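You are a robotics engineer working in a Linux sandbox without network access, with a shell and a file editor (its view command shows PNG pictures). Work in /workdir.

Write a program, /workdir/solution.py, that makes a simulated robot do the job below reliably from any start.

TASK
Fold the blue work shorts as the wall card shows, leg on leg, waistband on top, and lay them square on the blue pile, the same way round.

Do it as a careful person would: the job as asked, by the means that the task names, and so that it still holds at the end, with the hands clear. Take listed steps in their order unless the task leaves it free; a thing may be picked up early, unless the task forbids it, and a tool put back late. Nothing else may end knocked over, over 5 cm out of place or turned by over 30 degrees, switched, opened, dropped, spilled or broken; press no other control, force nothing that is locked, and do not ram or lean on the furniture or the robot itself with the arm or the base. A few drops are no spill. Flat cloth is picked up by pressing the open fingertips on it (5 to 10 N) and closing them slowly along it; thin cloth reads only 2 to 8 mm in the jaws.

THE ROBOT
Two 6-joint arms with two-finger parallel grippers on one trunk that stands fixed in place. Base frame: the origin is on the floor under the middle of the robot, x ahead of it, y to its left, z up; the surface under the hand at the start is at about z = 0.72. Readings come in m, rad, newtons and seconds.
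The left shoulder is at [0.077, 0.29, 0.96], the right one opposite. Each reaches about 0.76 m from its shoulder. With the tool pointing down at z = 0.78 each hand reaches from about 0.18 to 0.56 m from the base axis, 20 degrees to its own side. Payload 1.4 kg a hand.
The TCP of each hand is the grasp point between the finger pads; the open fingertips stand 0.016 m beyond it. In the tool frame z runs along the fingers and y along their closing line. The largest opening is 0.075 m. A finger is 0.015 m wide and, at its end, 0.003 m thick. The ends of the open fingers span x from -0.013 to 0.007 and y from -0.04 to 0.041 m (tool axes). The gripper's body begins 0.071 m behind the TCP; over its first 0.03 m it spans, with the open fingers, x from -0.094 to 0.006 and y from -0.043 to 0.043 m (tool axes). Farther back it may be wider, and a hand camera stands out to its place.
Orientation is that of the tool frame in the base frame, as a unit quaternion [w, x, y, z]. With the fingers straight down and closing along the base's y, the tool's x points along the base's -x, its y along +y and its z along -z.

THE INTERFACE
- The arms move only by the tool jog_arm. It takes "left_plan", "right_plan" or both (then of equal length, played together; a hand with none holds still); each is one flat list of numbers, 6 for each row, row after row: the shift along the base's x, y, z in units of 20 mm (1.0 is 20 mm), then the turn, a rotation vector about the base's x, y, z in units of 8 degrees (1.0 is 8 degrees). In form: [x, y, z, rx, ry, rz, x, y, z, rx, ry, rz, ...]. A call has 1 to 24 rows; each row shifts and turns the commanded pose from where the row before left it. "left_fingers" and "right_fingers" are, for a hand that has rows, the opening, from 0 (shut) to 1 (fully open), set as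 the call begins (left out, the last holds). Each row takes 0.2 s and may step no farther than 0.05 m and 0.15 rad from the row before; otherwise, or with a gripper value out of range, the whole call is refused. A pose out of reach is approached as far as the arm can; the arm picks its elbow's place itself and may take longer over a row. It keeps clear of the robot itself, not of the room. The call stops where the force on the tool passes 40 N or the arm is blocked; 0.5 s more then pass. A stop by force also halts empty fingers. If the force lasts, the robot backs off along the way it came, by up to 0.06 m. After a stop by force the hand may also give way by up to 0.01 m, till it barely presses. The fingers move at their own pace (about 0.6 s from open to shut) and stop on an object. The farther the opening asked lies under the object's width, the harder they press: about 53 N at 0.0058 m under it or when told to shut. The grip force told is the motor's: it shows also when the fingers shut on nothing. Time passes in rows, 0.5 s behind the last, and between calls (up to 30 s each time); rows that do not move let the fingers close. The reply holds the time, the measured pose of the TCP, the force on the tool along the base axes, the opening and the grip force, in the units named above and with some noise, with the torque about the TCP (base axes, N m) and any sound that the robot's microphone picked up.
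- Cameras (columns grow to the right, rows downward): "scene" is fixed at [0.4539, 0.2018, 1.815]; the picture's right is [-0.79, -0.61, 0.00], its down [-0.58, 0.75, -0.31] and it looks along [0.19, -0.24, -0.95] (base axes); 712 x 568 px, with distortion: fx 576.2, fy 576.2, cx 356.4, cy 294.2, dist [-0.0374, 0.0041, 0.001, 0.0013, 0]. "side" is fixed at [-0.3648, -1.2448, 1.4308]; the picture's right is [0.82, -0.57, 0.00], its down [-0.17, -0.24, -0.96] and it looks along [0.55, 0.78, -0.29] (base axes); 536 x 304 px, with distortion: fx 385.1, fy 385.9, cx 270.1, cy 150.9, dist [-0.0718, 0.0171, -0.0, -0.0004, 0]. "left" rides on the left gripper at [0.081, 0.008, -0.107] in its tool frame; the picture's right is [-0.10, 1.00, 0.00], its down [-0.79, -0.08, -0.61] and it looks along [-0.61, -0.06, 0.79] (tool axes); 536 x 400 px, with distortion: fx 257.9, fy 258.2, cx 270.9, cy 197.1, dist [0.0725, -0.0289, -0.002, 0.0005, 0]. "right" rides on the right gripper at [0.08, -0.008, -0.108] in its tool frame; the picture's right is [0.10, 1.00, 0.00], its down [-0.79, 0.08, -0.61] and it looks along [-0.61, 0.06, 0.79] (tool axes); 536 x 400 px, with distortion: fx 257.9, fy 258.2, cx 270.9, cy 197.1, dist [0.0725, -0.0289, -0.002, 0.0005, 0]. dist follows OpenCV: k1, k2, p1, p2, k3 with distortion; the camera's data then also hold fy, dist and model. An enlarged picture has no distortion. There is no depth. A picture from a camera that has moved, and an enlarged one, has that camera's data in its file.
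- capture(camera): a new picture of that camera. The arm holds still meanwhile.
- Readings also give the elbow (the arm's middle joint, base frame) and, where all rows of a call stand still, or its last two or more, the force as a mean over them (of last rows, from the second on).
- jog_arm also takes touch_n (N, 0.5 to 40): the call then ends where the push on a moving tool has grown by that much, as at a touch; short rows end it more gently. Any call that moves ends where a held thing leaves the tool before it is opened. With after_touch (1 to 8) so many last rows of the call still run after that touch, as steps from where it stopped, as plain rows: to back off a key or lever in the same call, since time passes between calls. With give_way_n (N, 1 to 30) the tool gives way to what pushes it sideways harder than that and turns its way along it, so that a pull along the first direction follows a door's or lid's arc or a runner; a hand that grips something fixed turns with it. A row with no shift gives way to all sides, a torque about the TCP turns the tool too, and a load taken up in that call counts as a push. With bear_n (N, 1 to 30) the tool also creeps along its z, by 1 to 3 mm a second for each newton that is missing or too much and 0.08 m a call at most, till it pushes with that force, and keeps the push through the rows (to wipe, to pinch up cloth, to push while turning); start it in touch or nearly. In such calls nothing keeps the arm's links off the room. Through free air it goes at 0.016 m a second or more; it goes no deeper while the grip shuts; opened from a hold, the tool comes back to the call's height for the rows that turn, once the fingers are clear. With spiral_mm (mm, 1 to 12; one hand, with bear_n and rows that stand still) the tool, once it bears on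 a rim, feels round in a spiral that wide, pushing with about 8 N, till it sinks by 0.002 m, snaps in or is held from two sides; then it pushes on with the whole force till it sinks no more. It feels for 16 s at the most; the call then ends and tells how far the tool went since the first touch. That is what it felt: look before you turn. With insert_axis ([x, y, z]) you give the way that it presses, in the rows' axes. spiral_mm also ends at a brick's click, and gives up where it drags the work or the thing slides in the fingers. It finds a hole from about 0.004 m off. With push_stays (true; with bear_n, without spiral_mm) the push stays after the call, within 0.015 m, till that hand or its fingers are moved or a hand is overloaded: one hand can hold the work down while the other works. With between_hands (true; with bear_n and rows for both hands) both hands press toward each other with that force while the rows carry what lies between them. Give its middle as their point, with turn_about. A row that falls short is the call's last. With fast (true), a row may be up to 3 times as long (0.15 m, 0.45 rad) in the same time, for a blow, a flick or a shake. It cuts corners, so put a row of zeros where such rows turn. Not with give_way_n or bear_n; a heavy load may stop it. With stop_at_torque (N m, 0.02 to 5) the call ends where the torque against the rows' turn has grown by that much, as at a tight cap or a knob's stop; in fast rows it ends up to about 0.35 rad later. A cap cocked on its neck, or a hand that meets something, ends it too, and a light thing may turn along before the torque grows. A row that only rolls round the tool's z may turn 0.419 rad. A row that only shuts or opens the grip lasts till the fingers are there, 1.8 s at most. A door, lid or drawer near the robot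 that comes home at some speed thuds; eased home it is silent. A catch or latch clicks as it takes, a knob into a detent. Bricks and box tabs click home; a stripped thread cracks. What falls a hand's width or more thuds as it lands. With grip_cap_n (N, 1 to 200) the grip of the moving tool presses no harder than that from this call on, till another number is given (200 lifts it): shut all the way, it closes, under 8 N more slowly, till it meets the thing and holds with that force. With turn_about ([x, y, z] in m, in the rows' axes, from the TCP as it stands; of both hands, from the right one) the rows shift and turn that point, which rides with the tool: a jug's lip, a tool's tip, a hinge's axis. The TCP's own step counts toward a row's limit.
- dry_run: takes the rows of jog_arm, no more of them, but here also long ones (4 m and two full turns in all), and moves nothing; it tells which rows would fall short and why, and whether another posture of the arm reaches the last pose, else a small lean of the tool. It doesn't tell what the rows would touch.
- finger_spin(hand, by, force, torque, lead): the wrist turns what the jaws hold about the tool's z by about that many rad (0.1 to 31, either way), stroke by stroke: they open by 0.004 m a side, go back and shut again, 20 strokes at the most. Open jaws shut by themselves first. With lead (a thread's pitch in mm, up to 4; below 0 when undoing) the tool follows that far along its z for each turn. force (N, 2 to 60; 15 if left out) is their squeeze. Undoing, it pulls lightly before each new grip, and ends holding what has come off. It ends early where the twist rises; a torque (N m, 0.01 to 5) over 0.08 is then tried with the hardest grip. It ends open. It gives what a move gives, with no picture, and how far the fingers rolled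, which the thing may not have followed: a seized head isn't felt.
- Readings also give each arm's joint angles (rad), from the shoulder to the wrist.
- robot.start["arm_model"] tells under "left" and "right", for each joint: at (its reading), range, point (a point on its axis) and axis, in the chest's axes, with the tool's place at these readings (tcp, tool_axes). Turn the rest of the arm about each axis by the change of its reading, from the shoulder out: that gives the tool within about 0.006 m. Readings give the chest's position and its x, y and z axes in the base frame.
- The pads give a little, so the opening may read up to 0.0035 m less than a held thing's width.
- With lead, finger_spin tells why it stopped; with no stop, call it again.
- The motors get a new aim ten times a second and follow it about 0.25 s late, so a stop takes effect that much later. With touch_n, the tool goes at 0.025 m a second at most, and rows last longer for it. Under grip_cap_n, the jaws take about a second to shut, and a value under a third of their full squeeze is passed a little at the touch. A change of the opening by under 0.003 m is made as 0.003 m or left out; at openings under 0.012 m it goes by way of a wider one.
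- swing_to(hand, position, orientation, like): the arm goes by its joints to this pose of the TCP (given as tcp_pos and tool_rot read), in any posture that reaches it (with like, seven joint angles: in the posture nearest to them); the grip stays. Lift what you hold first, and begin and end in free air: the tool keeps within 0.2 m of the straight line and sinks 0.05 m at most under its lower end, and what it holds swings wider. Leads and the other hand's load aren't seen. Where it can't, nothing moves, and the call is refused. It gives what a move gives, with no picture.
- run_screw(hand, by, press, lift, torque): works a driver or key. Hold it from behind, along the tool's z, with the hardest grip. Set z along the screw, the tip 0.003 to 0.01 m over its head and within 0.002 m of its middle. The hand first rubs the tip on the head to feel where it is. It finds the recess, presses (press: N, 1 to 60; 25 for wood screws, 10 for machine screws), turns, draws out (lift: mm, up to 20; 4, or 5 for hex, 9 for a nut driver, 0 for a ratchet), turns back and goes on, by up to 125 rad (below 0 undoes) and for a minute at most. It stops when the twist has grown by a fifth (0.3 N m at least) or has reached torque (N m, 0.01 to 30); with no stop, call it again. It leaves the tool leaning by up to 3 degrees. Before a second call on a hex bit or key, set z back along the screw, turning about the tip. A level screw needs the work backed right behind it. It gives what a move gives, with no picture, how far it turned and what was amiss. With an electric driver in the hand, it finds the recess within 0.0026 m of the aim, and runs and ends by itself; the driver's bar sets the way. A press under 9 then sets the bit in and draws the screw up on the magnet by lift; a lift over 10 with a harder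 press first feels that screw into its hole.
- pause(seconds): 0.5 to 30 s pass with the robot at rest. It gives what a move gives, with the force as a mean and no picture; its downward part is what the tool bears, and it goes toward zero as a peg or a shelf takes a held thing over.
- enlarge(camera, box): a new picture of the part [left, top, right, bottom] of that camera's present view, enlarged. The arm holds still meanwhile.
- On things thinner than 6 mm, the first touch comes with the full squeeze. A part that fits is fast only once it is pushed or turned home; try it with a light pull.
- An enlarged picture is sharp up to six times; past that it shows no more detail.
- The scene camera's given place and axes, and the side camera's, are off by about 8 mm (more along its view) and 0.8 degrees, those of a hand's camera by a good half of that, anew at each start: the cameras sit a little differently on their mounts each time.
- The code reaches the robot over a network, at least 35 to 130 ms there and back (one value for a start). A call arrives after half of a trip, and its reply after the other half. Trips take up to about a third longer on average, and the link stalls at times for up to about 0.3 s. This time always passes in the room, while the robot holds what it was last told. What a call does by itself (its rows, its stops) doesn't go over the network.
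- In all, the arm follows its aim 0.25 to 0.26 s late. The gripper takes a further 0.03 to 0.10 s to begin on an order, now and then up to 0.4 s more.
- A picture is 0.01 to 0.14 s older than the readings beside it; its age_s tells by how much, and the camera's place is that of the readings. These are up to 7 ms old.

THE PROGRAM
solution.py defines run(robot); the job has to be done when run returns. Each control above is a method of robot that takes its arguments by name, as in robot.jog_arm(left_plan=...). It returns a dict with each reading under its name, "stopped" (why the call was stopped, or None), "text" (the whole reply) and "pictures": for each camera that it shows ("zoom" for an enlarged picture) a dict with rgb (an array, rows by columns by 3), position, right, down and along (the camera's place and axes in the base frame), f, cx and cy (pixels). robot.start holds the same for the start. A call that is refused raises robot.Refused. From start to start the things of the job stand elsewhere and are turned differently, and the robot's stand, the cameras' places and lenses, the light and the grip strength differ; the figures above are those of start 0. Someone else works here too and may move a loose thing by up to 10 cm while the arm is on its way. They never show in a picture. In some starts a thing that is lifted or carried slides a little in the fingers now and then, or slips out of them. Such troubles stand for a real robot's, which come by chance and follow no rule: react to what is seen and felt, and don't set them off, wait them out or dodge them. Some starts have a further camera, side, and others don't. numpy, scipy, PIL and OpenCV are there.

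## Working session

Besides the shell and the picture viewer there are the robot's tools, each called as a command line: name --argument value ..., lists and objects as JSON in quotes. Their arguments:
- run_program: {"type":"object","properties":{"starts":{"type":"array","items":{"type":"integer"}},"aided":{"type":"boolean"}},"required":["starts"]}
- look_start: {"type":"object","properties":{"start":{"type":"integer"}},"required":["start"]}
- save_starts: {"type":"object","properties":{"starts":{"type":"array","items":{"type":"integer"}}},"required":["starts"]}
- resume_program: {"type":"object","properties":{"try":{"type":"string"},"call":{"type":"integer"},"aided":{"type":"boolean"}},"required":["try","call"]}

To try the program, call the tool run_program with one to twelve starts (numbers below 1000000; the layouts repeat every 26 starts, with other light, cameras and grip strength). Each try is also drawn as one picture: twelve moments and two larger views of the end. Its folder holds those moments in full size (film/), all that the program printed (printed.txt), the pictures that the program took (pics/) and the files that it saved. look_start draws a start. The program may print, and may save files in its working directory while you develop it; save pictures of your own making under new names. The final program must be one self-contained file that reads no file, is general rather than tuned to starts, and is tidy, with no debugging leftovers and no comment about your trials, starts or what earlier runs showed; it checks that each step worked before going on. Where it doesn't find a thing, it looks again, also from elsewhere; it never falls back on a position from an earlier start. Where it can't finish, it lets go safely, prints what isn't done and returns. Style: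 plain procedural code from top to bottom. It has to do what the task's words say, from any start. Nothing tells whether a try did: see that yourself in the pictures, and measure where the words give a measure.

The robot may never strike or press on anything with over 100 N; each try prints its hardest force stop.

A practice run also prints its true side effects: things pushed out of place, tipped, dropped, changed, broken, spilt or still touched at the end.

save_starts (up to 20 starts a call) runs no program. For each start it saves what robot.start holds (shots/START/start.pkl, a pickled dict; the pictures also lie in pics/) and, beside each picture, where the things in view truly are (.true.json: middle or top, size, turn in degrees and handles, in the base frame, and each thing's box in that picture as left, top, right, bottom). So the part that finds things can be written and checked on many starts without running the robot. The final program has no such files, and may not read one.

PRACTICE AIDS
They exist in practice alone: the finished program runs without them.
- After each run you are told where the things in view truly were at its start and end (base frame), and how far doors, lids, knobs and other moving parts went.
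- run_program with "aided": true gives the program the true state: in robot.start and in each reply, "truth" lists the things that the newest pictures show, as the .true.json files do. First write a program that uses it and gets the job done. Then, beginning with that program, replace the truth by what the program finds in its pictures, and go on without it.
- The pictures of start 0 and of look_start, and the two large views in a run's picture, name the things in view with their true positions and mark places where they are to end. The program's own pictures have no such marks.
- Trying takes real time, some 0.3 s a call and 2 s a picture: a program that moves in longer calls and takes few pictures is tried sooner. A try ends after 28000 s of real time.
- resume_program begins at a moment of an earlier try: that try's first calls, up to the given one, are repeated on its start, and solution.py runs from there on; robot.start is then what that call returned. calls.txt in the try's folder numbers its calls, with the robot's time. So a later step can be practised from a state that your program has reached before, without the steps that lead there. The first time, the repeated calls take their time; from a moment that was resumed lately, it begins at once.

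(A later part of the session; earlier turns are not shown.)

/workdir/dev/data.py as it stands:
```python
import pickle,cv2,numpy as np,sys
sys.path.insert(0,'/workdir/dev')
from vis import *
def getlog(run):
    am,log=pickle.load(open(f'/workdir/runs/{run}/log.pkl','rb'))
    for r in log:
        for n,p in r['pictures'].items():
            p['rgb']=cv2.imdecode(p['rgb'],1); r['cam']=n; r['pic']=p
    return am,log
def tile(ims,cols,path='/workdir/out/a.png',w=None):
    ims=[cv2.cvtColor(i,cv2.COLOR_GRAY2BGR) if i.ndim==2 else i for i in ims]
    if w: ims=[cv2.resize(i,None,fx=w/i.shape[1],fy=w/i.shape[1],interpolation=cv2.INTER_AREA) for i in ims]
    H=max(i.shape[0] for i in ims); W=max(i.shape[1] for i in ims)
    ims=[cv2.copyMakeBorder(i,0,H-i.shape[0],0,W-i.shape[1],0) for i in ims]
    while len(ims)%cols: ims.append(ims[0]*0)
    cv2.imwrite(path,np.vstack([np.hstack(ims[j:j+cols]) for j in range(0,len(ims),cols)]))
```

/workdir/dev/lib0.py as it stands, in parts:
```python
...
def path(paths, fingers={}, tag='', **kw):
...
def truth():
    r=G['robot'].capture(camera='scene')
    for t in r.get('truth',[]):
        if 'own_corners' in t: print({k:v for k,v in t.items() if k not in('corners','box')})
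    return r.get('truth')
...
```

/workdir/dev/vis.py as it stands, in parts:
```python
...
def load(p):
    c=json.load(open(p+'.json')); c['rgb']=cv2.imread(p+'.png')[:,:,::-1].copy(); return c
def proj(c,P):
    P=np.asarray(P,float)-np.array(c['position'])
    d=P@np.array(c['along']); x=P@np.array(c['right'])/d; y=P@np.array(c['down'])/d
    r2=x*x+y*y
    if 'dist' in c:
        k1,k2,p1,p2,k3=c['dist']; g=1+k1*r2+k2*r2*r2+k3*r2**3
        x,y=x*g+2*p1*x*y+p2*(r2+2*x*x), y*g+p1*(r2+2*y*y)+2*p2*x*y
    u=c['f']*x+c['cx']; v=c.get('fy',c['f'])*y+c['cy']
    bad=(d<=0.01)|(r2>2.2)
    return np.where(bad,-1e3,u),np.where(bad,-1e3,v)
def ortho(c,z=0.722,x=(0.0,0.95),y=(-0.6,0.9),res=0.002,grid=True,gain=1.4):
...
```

View /workdir/out/a.png

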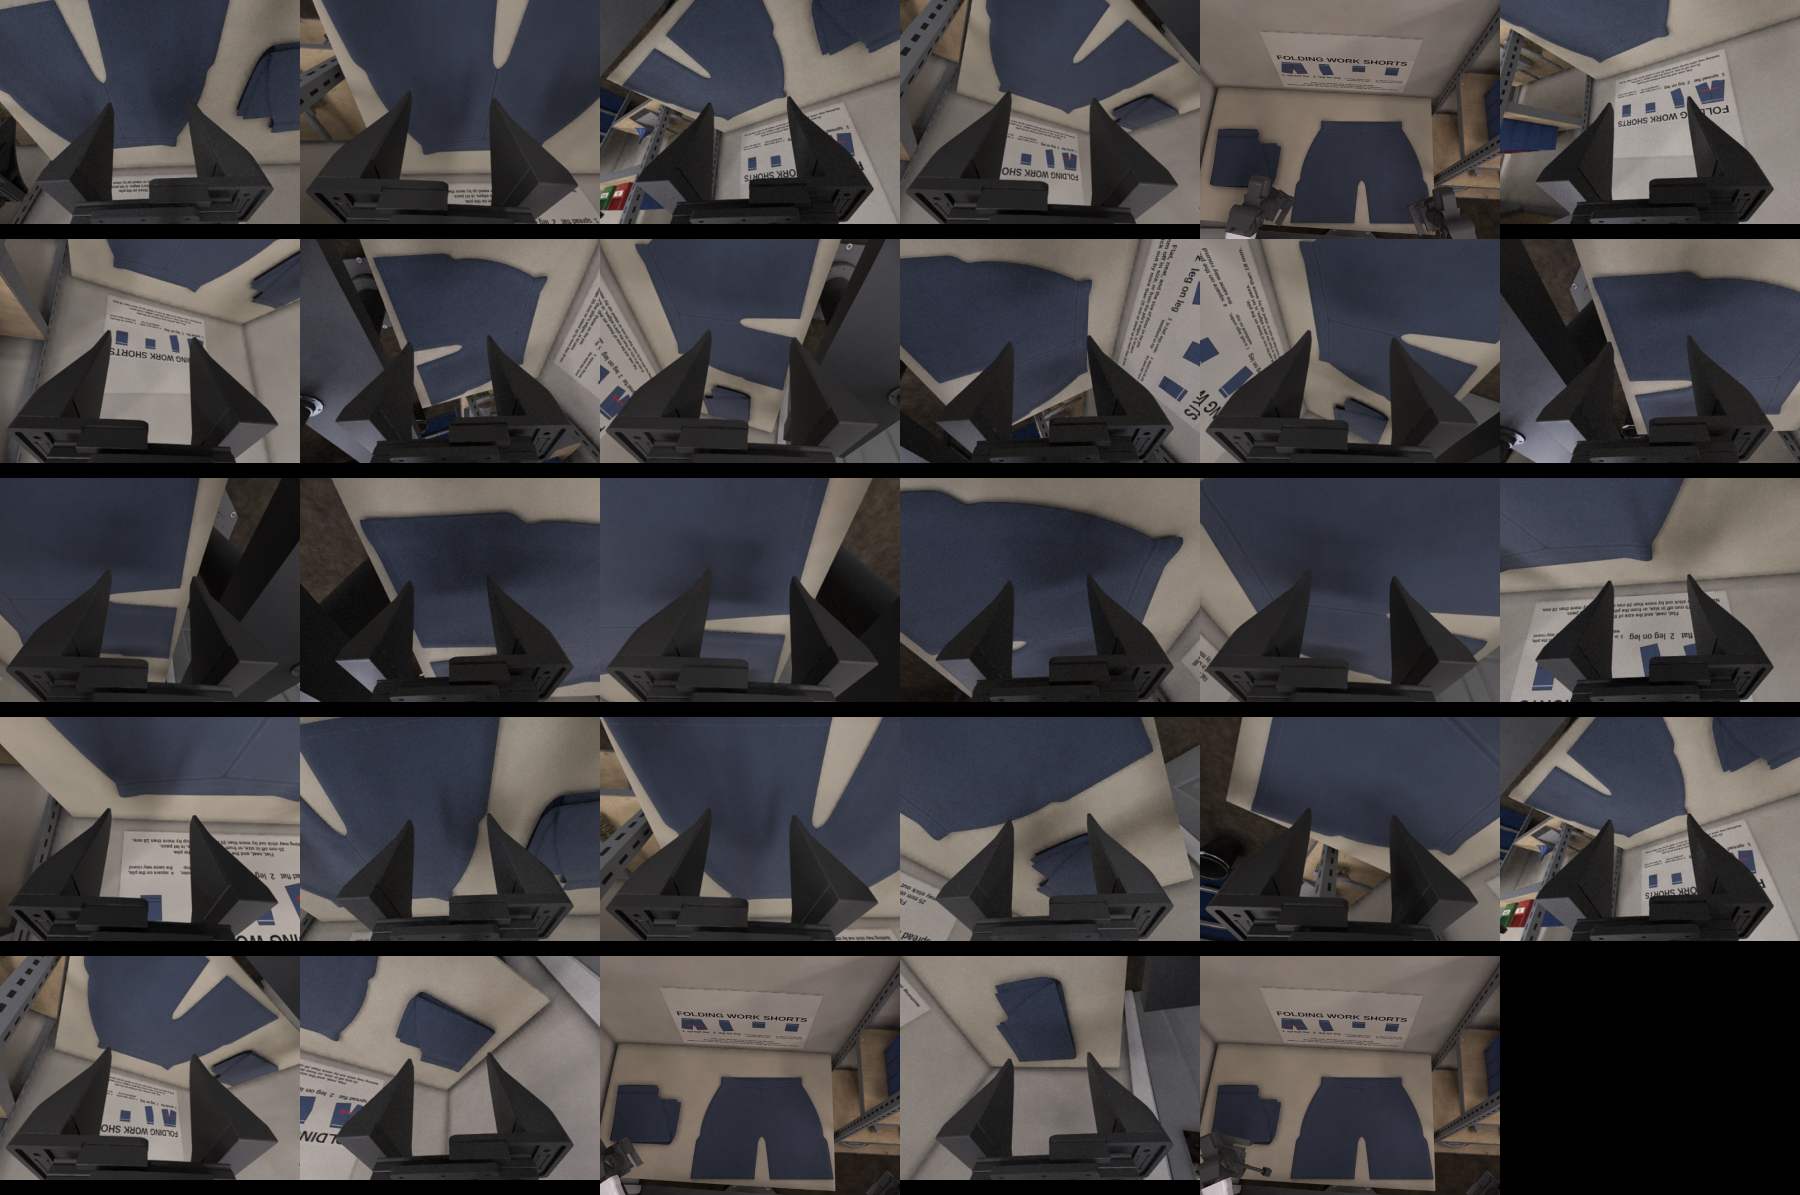

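```bash
cd /workdir; cat > dev/t2.py <<'E'
import sys; sys.path.insert(0,'/workdir/dev')
from data import *
def chroma(rgb,s=1.2):
    f=cv2.GaussianBlur(rgb.astype('f4'),(0,0),s)+6
    return np.log(f[...,2]/f[...,0]), np.log(f.mean(2))
ims=[]
for s in range(20):
    st=pickle.load(open(f'shots/{s}/start.pkl','rb'))
    o=[]
    for c in ('scene','left','right'):
        rgb=st['pictures'][c]['rgb']; ch,lum=chroma(rgb)
        bright=lum>np.percentile(lum,85)
        w=np.median(ch[bright]); cl=np.percentile(ch,93)
        cloth=ch>(cl-0.15)
        g=np.median(ch[340:390,150:380]) if c!='scene' else np.nan
        o.append(f'{c[0]}: w={w:+.2f} cloth={np.median(ch[cloth]):+.2f}±{ch[cloth].std():.2f} grip={g:+.2f} L={np.exp(np.median(lum[cloth])):.0f}/{np.exp(np.median(lum[bright])):.0f}')
        if s in (0,1,10,14,15,19): ims.append(cv2.applyColorMap(np.clip((ch+0.4)*200,0,255).astype('u1'),cv2.COLORMAP_TURBO))
    print(s,' | '.join(o))
tile(ims,6,w=300)
E
python dev/t2.py
```

```text
0 s: w=-0.12 cloth=+0.26±0.23 grip=+nan L=50/139 | l: w=-0.18 cloth=+0.27±0.02 grip=-0.02 L=70/150 | r: w=-0.23 cloth=+0.20±0.03 grip=-0.09 L=77/173
1 s: w=-0.13 cloth=+0.25±0.06 grip=+nan L=49/131 | l: w=-0.15 cloth=+0.30±0.03 grip=-0.00 L=63/135 | r: w=-0.16 cloth=+0.27±0.03 grip=-0.04 L=68/147
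2 s: w=-0.08 cloth=+0.30±0.23 grip=+nan L=54/137 | l: w=-0.13 cloth=+0.29±0.03 grip=+0.01 L=91/195 | r: w=-0.16 cloth=+0.28±0.03 grip=-0.02 L=91/194
3 s: w=-0.13 cloth=+0.24±0.05 grip=+nan L=73/182 | l: w=-0.19 cloth=+0.23±0.03 grip=-0.05 L=75/145 | r: w=-0.21 cloth=+0.21±0.03 grip=-0.08 L=83/177
4 s: w=-0.06 cloth=+0.32±0.17 grip=+nan L=59/151 | l: w=-0.10 cloth=+0.33±0.04 grip=+0.04 L=71/150 | r: w=-0.13 cloth=+0.29±0.03 grip=+0.00 L=74/160
5 s: w=-0.14 cloth=+0.25±0.03 grip=+nan L=53/144 | l: w=-0.23 cloth=+0.19±0.03 grip=-0.09 L=61/131 | r: w=-0.24 cloth=+0.18±0.03 grip=-0.10 L=68/145
6 s: w=-0.13 cloth=+0.26±0.06 grip=+nan L=48/138 | l: w=-0.17 cloth=+0.26±0.03 grip=-0.03 L=55/123 | r: w=-0.26 cloth=+0.17±0.03 grip=-0.11 L=67/151
7 s: w=-0.05 cloth=+0.34±0.04 grip=+nan L=60/161 | l: w=-0.13 cloth=+0.30±0.02 grip=+0.02 L=80/168 | r: w=-0.11 cloth=+0.33±0.03 grip=+0.03 L=73/146
8 s: w=-0.12 cloth=+0.27±0.04 grip=+nan L=51/142 | l: w=-0.15 cloth=+0.31±0.02 grip=-0.00 L=63/138 | r: w=-0.17 cloth=+0.28±0.03 grip=-0.01 L=47/111
9 s: w=-0.08 cloth=+0.28±0.06 grip=+nan L=71/181 | l: w=-0.12 cloth=+0.30±0.03 grip=+0.02 L=87/188 | r: w=-0.12 cloth=+0.31±0.03 grip=+0.03 L=93/198
10 s: w=-0.16 cloth=+0.20±0.03 grip=+nan L=59/158 | l: w=-0.26 cloth=+0.17±0.03 grip=-0.11 L=76/164 | r: w=-0.21 cloth=+0.23±0.03 grip=-0.06 L=73/151
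11 s: w=-0.11 cloth=+0.29±0.25 grip=+nan L=50/146 | l: w=-0.22 cloth=+0.22±0.03 grip=-0.07 L=62/132 | r: w=-0.17 cloth=+0.29±0.03 grip=-0.00 L=65/140
12 s: w=-0.11 cloth=+0.27±0.08 grip=+nan L=58/154 | l: w=-0.13 cloth=+0.31±0.03 grip=-0.00 L=67/143 | r: w=-0.14 cloth=+0.30±0.03 grip=+0.00 L=76/180
13 s: w=-0.13 cloth=+0.26±0.17 grip=+nan L=48/139 | l: w=-0.19 cloth=+0.25±0.03 grip=-0.04 L=58/133 | r: w=-0.14 cloth=+0.28±0.03 grip=-0.02 L=83/178
14 s: w=+0.03 cloth=+0.43±0.17 grip=+nan L=63/175 | l: w=-0.07 cloth=+0.31±0.02 grip=+0.00 L=120/243 | r: w=-0.04 cloth=+0.41±0.03 grip=+0.10 L=70/152
15 s: w=-0.16 cloth=+0.23±0.28 grip=+nan L=52/141 | l: w=-0.06 cloth=+0.36±0.04 grip=+0.06 L=59/131 | r: w=-0.20 cloth=+0.22±0.03 grip=-0.08 L=69/151
16 s: w=-0.08 cloth=+0.32±0.10 grip=+nan L=51/141 | l: w=-0.21 cloth=+0.23±0.03 grip=-0.06 L=74/159 | r: w=-0.17 cloth=+0.27±0.03 grip=-0.03 L=65/139
17 s: w=-0.13 cloth=+0.25±0.04 grip=+nan L=59/153 | l: w=-0.23 cloth=+0.21±0.03 grip=-0.08 L=70/155 | r: w=-0.17 cloth=+0.27±0.03 grip=-0.03 L=68/147
18 s: w=-0.09 cloth=+0.29±0.05 grip=+nan L=56/159 | l: w=-0.16 cloth=+0.29±0.03 grip=-0.01 L=63/132 | r: w=-0.15 cloth=+0.30±0.03 grip=-0.00 L=63/141
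19 s: w=-0.02 cloth=+0.37±0.05 grip=+nan L=53/139 | l: w=-0.03 cloth=+0.42±0.03 grip=+0.14 L=68/144 | r: w=-0.10 cloth=+0.35±0.03 grip=+0.06 L=69/147
```

View /workdir/out/a.png

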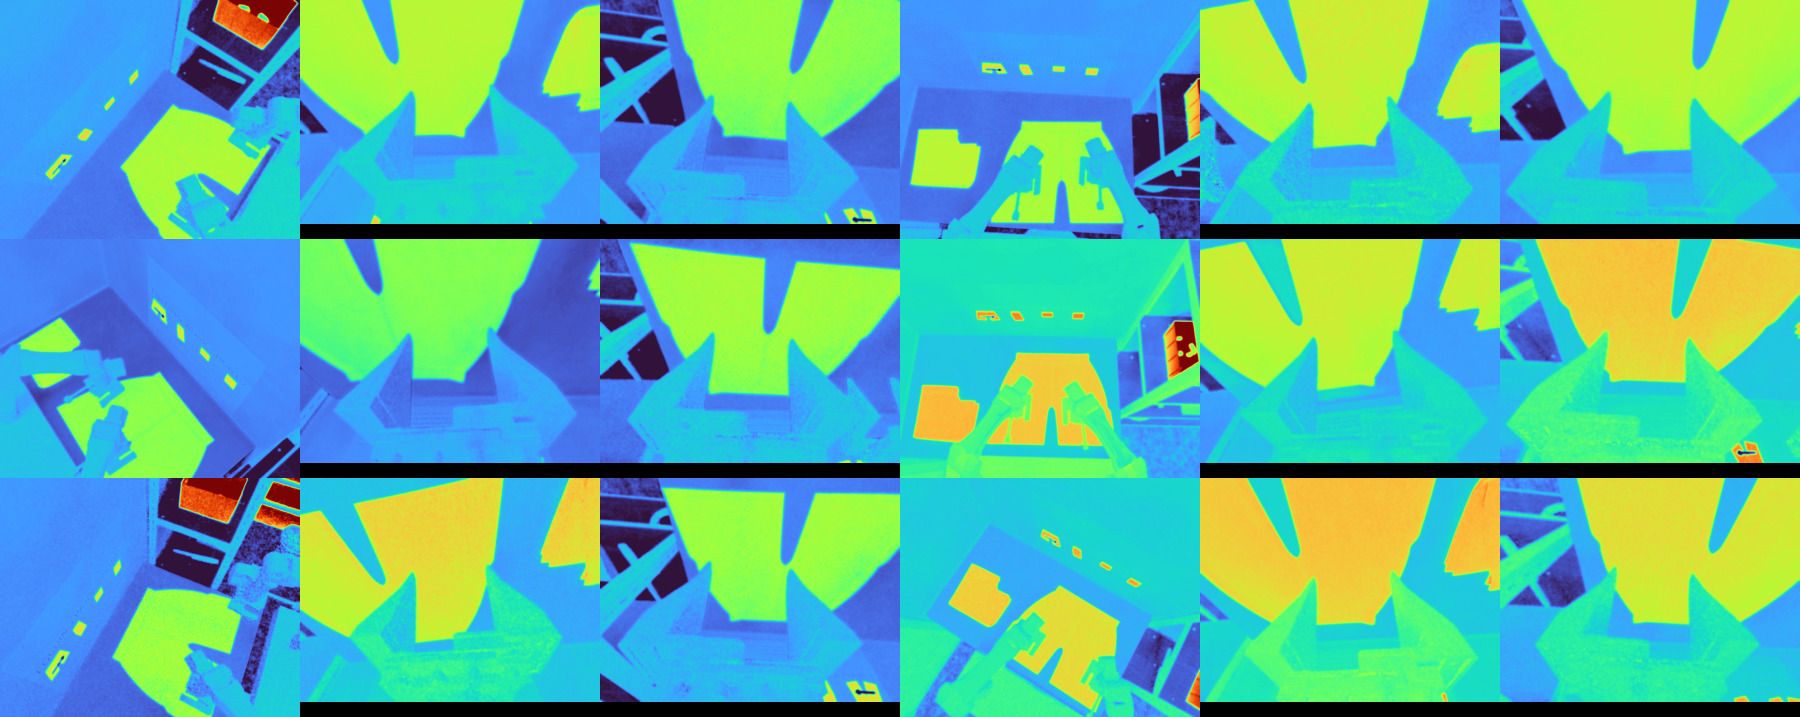

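```bash
cd /workdir; python - <<'E'
import sys; sys.path.insert(0,'/workdir/dev')
from data import *
ims=[]
for run in ('017_start1','017_start17','017_start0'):
    am,log=getlog(run)
    for k in (-4,-2):
        r=log[k]; P=[t for t in r['truth'] if 'folded' in t['name']]
        if k==-4: print(P)
        c=P[0]['centre']
        o=ortho(r['pic'],z=0.752,x=(c[0]-0.24,c[0]+0.24),y=(c[1]-0.24,c[1]+0.24),res=0.0008,gain=2.0,grid=False)
        ims.append(o)
tile(ims,3)
E
```

```text
[{'name': 'folded blue work shorts', 'centre': [0.486, 0.506, 0.744], 'size': [0.317, 0.278, 0.016], 'yaw': -86.0, 'tilt': 0, 'foot_top_z': [0.736, 0.752]}, {'name': 'folded blue work shorts', 'centre': [0.467, 0.505, 0.728], 'size': [0.317, 0.278, 0.016], 'yaw': -89.0, 'tilt': 0, 'foot_top_z': [0.717, 0.738]}]
[{'name': 'folded blue work shorts', 'centre': [0.441, 0.457, 0.744], 'size': [0.317, 0.278, 0.016], 'yaw': -91.0, 'tilt': 0, 'foot_top_z': [0.736, 0.752]}, {'name': 'folded blue work shorts', 'centre': [0.421, 0.457, 0.728], 'size': [0.317, 0.278, 0.016], 'yaw': -93.0, 'tilt': 0, 'foot_top_z': [0.717, 0.738]}]
[{'name': 'folded blue work shorts', 'centre': [0.408, 0.53, 0.744], 'size': [0.317, 0.278, 0.016], 'yaw': -83.0, 'tilt': 0, 'foot_top_z': [0.736, 0.752]}, {'name': 'folded blue work shorts', 'centre': [0.39, 0.53, 0.728], 'size': [0.317, 0.278, 0.016], 'yaw': -86.0, 'tilt': 0, 'foot_top_z': [0.717, 0.738]}]
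```

View /workdir/out/a.png

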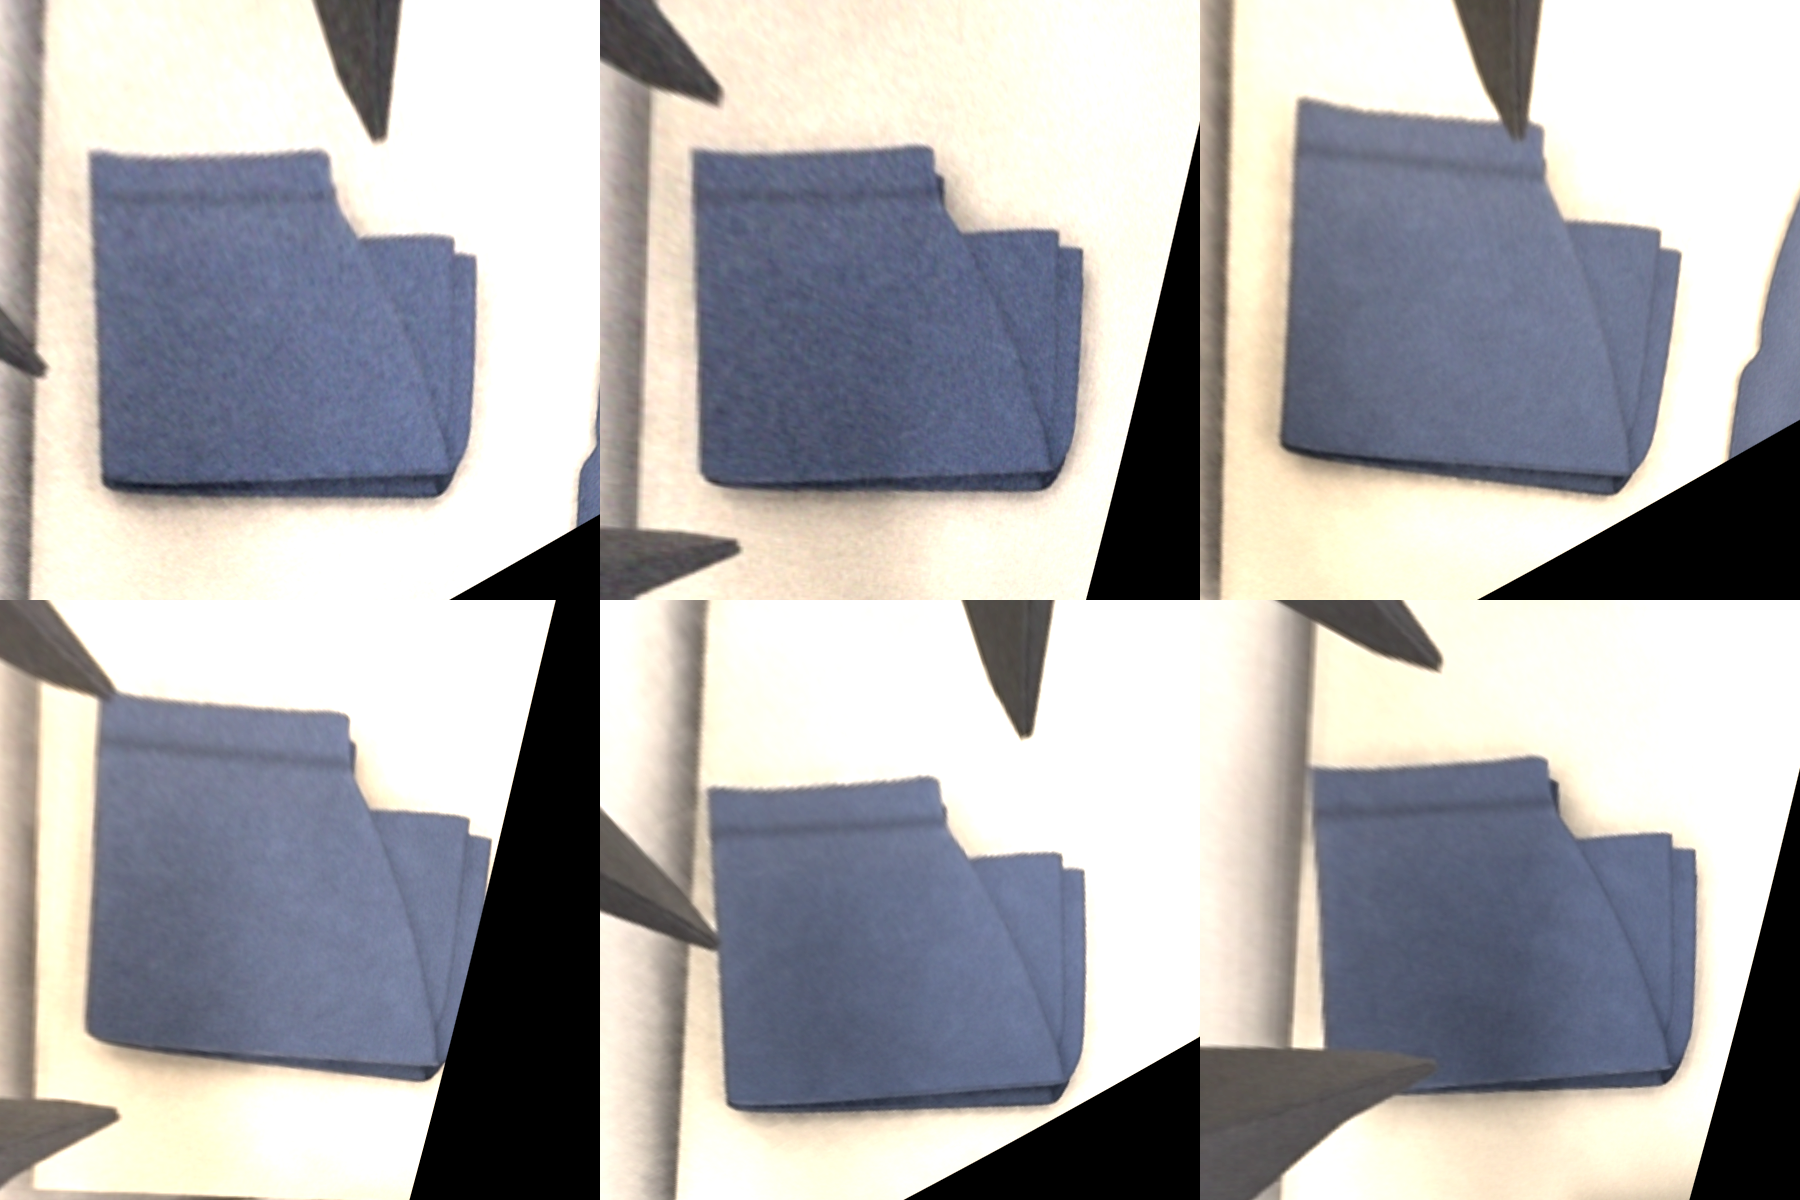

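```bash
cd /workdir; cat > dev/seg.py <<'E'
import numpy as np, cv2
from scipy.spatial.transform import Rotation as Rot
from scipy.optimize import least_squares
def tones(rgb,s=1.0):
    f=cv2.GaussianBlur(rgb.astype('f4'),(0,0),s)+6
    return np.log(f[...,2]/f[...,0]), f.mean(2)
def blue_level(rgb):
    ch,lum=tones(rgb,2)
    w=np.median(ch[lum>np.percentile(lum,80)])
    m=(ch>w+0.28)&(ch<w+0.58)
    return float(np.median(ch[m]))
def edges(pic,blue,step=3):
    ch,lum=tones(pic['rgb']); ch2,_=tones(pic['rgb'],1.6)
    cloth=cv2.morphologyEx(((ch2>blue-0.12)&(ch2<blue+0.2)).astype('u1'),cv2.MORPH_OPEN,np.ones((3,3)))
    dark=np.median(lum[cloth>0])
    table=cv2.morphologyEx(((ch2<blue-0.34)&(ch2>blue-0.6)&(lum>1.15*dark)).astype('u1'),cv2.MORPH_OPEN,np.ones((2,2)))
    dc=cv2.distanceTransform(1-cloth,cv2.DIST_L2,3); dt=cv2.distanceTransform(1-table,cv2.DIST_L2,3)
    ok=(dc<4)&(dt<3.5)
    g=ch-(blue-0.29); pts=[]
    for dy,dx in((0,1),(1,0)):
        a=g[:g.shape[0]-dy,:g.shape[1]-dx]; b=g[dy:,dx:]
        y,x=np.nonzero((a*b<0)&ok[:a.shape[0],:a.shape[1]])
        t=a[y,x]/(a[y,x]-b[y,x]); pts.append(np.c_[x+t*dx,y+t*dy])
    pts=np.vstack(pts)
    _,i=np.unique(np.floor(pts/step),axis=0,return_index=True)
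    return pts[i],cloth,table
def rays(pic,pts):
    K=np.array([[pic['f'],0,pic['cx']],[0,pic.get('fy',pic['f']),pic['cy']],[0,0,1.]])
    n=cv2.undistortPointsIter(pts.reshape(-1,1,2).astype('f8'),K,np.array(pic.get('dist',[0.]*5),float),None,None,(3,20,1e-6)).reshape(-1,2)
    return np.c_[n,np.ones(len(n))]@np.array([pic['right'],pic['down'],pic['along']])
def ground(o,d,z):
    t=(z-o[2])/np.minimum(d[:,2],-1e-3)
    return o[:2]+d[:,:2]*t[:,None]
def sdf(poly,P):
    a=poly; e=np.roll(poly,-1,0)-a
    d=P[:,None]-a; t=np.clip((d*e).sum(2)/(e*e).sum(1),0,1)
    dist=np.sqrt(((d-t[...,None]*e)**2).sum(2).min(1))
    cr=((a[:,1]>P[:,1:])!=(a[:,1]+e[:,1]>P[:,1:]))&((d[...,0]*e[:,1]-d[...,1]*e[:,0])*np.sign(e[:,1])<0)
    return np.where(cr.sum(1)%2,-dist,dist)
def R2(a): return np.array([[np.cos(a),-np.sin(a)],[np.sin(a),np.cos(a)]])
def tframe(t):
    c=np.array(t['own_corners'])[:,:2]; m=np.array([[0,.317],[0,-.317],[.479,-.196],[.479,.196]])
    a=c-c.mean(0); b=m-m.mean(0); th=np.arctan2((b[:,0]*a[:,1]-b[:,1]*a[:,0]).sum(),(a*b).sum())
    return c.mean(0)-R2(th)@m.mean(0),th
E
cat > dev/t3.py <<'E'
import sys; sys.path.insert(0,'/workdir/dev')
from data import *; from seg import *
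np.set_printoptions(precision=4,suppress=True,linewidth=170)
half=np.array([[0,.035],[0,.317],[.08,.312],[.18,.305],[.2,.288],[.3,.265],[.4,.222],[.44,.196],[.479,.196]])
poly=np.vstack([half,half[::-1]*[1,-1],[[.185,0]]])
out=np.full((1100,1500,3),255,'u1'); allp=[]; pile=[]
for run,col in(('017_start1',(255,0,0)),('017_start17',(0,150,0)),('017_start5',(0,0,255))):
    am,log=getlog(run); r=log[-3]; pic=r['pic']
    ts=[t for q in log for t in q['truth']]
    H,th=tframe([t for t in ts if 'own_corners' in t][0])
    pts,_,_=edges(pic,blue_level(pic['rgb']),1); d=rays(pic,pts); o=np.array(pic['position'])
    def loc(x,z=0.725): return (ground(o+x[3:],Rot.from_rotvec(x[:3]).apply(d),z)-H)@R2(th)
    keep=np.abs(sdf(poly,loc(np.zeros(6))))<0.045
    x=np.zeros(6)
    for sc in(0.01,0.003,0.001):
        x=least_squares(lambda x:np.r_[sdf(poly,loc(x)[keep]),x[:3]/0.01*0.003,x[3:]/0.008*0.003],x,loss='soft_l1',f_scale=sc).x
    print(run,np.degrees(x[:3]),x[3:])
    P=loc(x)[keep]; allp.append(P)
    for p in P: cv2.circle(out,(int(750-p[1]*2000),int(1030-p[0]*2000)),1,col,-1)
cv2.polylines(out,[np.c_[750-poly[:,1]*2000,1030-poly[:,0]*2000].astype('i4')],True,(0,0,0))
cv2.imwrite('out/a.png',out); np.save('out/shorts_pts.npy',np.vstack(allp))
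E
python dev/t3.py
```

```text
017_start1 [-0.3489 -0.0525 -0.3014] [0.0144 0.0006 0.0117]
017_start17 [-0.0319 -0.2277  0.6582] [ 0.0112 -0.0057  0.002 ]
017_start5 [ 1.1932  1.1771 -0.504 ] [ 0.0212  0.0018 -0.0019]
```

View /workdir/out/a.png

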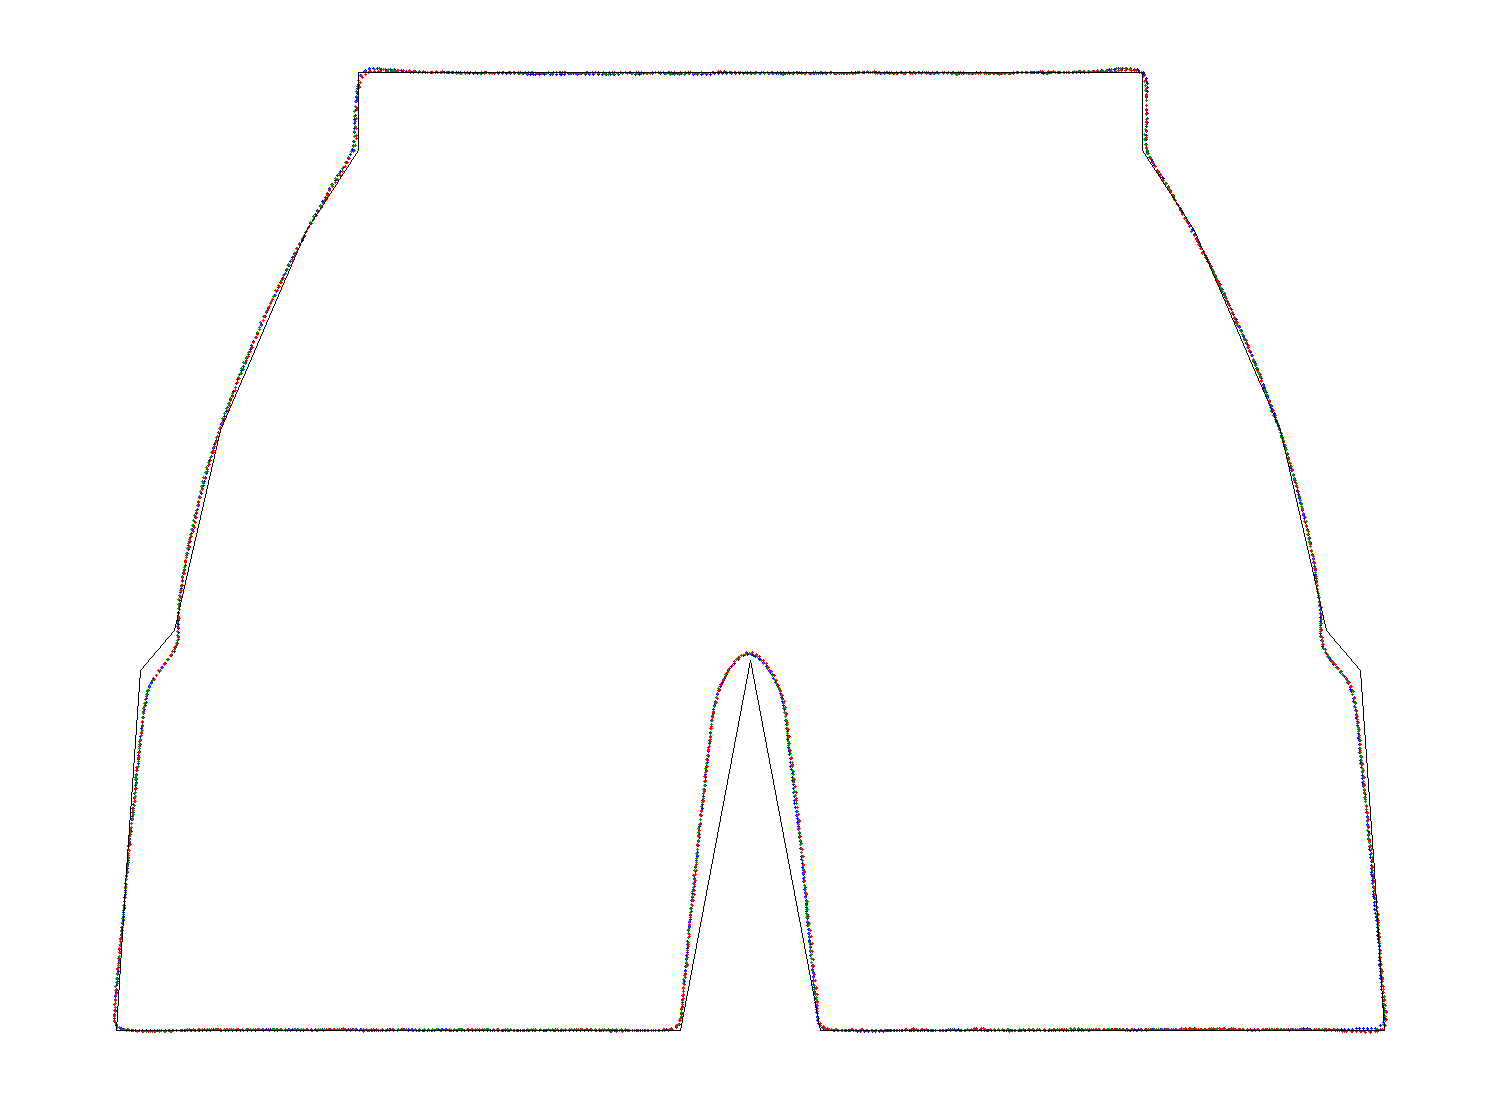

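```bash
cd /workdir; cat >> dev/seg.py <<'E'
HALF=np.array([[.189,0],[.183,.009],[.165,.0175],[0,.035],[0,.3185],[.17,.302],[.192,.286],[.225,.284],[.30,.266],[.37,.238],[.44,.198],[.479,.197]])
FLAT=np.vstack([HALF,HALF[:0:-1]*[1,-1]])
E
cat > dev/t3.py <<'E'
import sys; sys.path.insert(0,'/workdir/dev')
from data import *; from seg import *
np.set_printoptions(precision=4,suppress=True,linewidth=170)
ims=[]
for run in('017_start1','017_start17','017_start5'):
    am,log=getlog(run); r=log[-3]; pic=r['pic']
    ts=[t for q in log for t in q['truth']]
    H,th=tframe([t for t in ts if 'own_corners' in t][0])
    pts,_,_=edges(pic,blue_level(pic['rgb']),1); d=rays(pic,pts); o=np.array(pic['position'])
    def loc(x,z=0.725): return (ground(o+x[3:],Rot.from_rotvec(x[:3]).apply(d),z)-H)@R2(th)
    keep=np.abs(sdf(FLAT,loc(np.zeros(6))))<0.045
    x=np.zeros(6)
    for sc in(0.01,0.003,0.001):
        x=least_squares(lambda x:np.r_[sdf(FLAT,loc(x)[keep]),x[:3]/0.01*0.003,x[3:]/0.008*0.003],x,loss='soft_l1',f_scale=sc).x
    print(run,np.degrees(x[:3]),x[3:],np.std(sdf(FLAT,loc(x)[keep])),o)
    c=dict(pic); c['position']=o+x[3:]
    for k in('right','down','along'): c[k]=Rot.from_rotvec(x[:3]).apply(pic[k])
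    P={t['centre'][2]:t for t in ts if 'folded' in t['name']}; t=P[0.744]
    for z in (0.752,0.73):
        u,v=np.meshgrid(np.arange(.2,-.2,-1/1500),np.arange(.2,-.2,-1/1500),indexing='ij')
        a=np.radians(t['yaw']+90); Wd=np.stack([u,v],-1)@R2(a).T+t['centre'][:2]
        U,Vv=proj(c,np.dstack([Wd,np.full_like(u,z)]))
        im=np.clip(cv2.remap(np.ascontiguousarray(pic['rgb'][:,:,::-1]),U.astype('f4'),Vv.astype('f4'),cv2.INTER_CUBIC)*1.9,0,255).astype('u1')
        for q,col in((0.744,(0,0,255)),(0.728,(0,200,0))):
            if q not in P: continue
            b=np.array([[1,1],[1,-1],[-1,-1],[-1,1]])*[.139,.1585]@R2(np.radians(P[q]['yaw']+90)).T+P[q]['centre'][:2]
            b=(b-t['centre'][:2])@R2(a)
            cv2.polylines(im,[np.c_[300-b[:,1]*1500,300-b[:,0]*1500].astype('i4')],True,col)
        ims.append(im)
tile(ims[0::2]+ims[1::2],3)
E
python dev/t3.py
```

```text
017_start1 [-0.1412 -0.2632 -0.2898] [ 0.0093 -0.0049  0.011 ] 0.0004973916268186981 [0.1847 0.0139 2.1219]
017_start17 [ 0.0985 -0.6119  0.6553] [ 0.0038 -0.0086  0.0015] 0.0004991283278872454 [0.3571 0.02   1.8057]
017_start5 [ 1.1508  0.3516 -0.4815] [ 0.0048  0.0028 -0.0016] 0.0004451413889566121 [0.5281 0.0366 1.816 ]
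```

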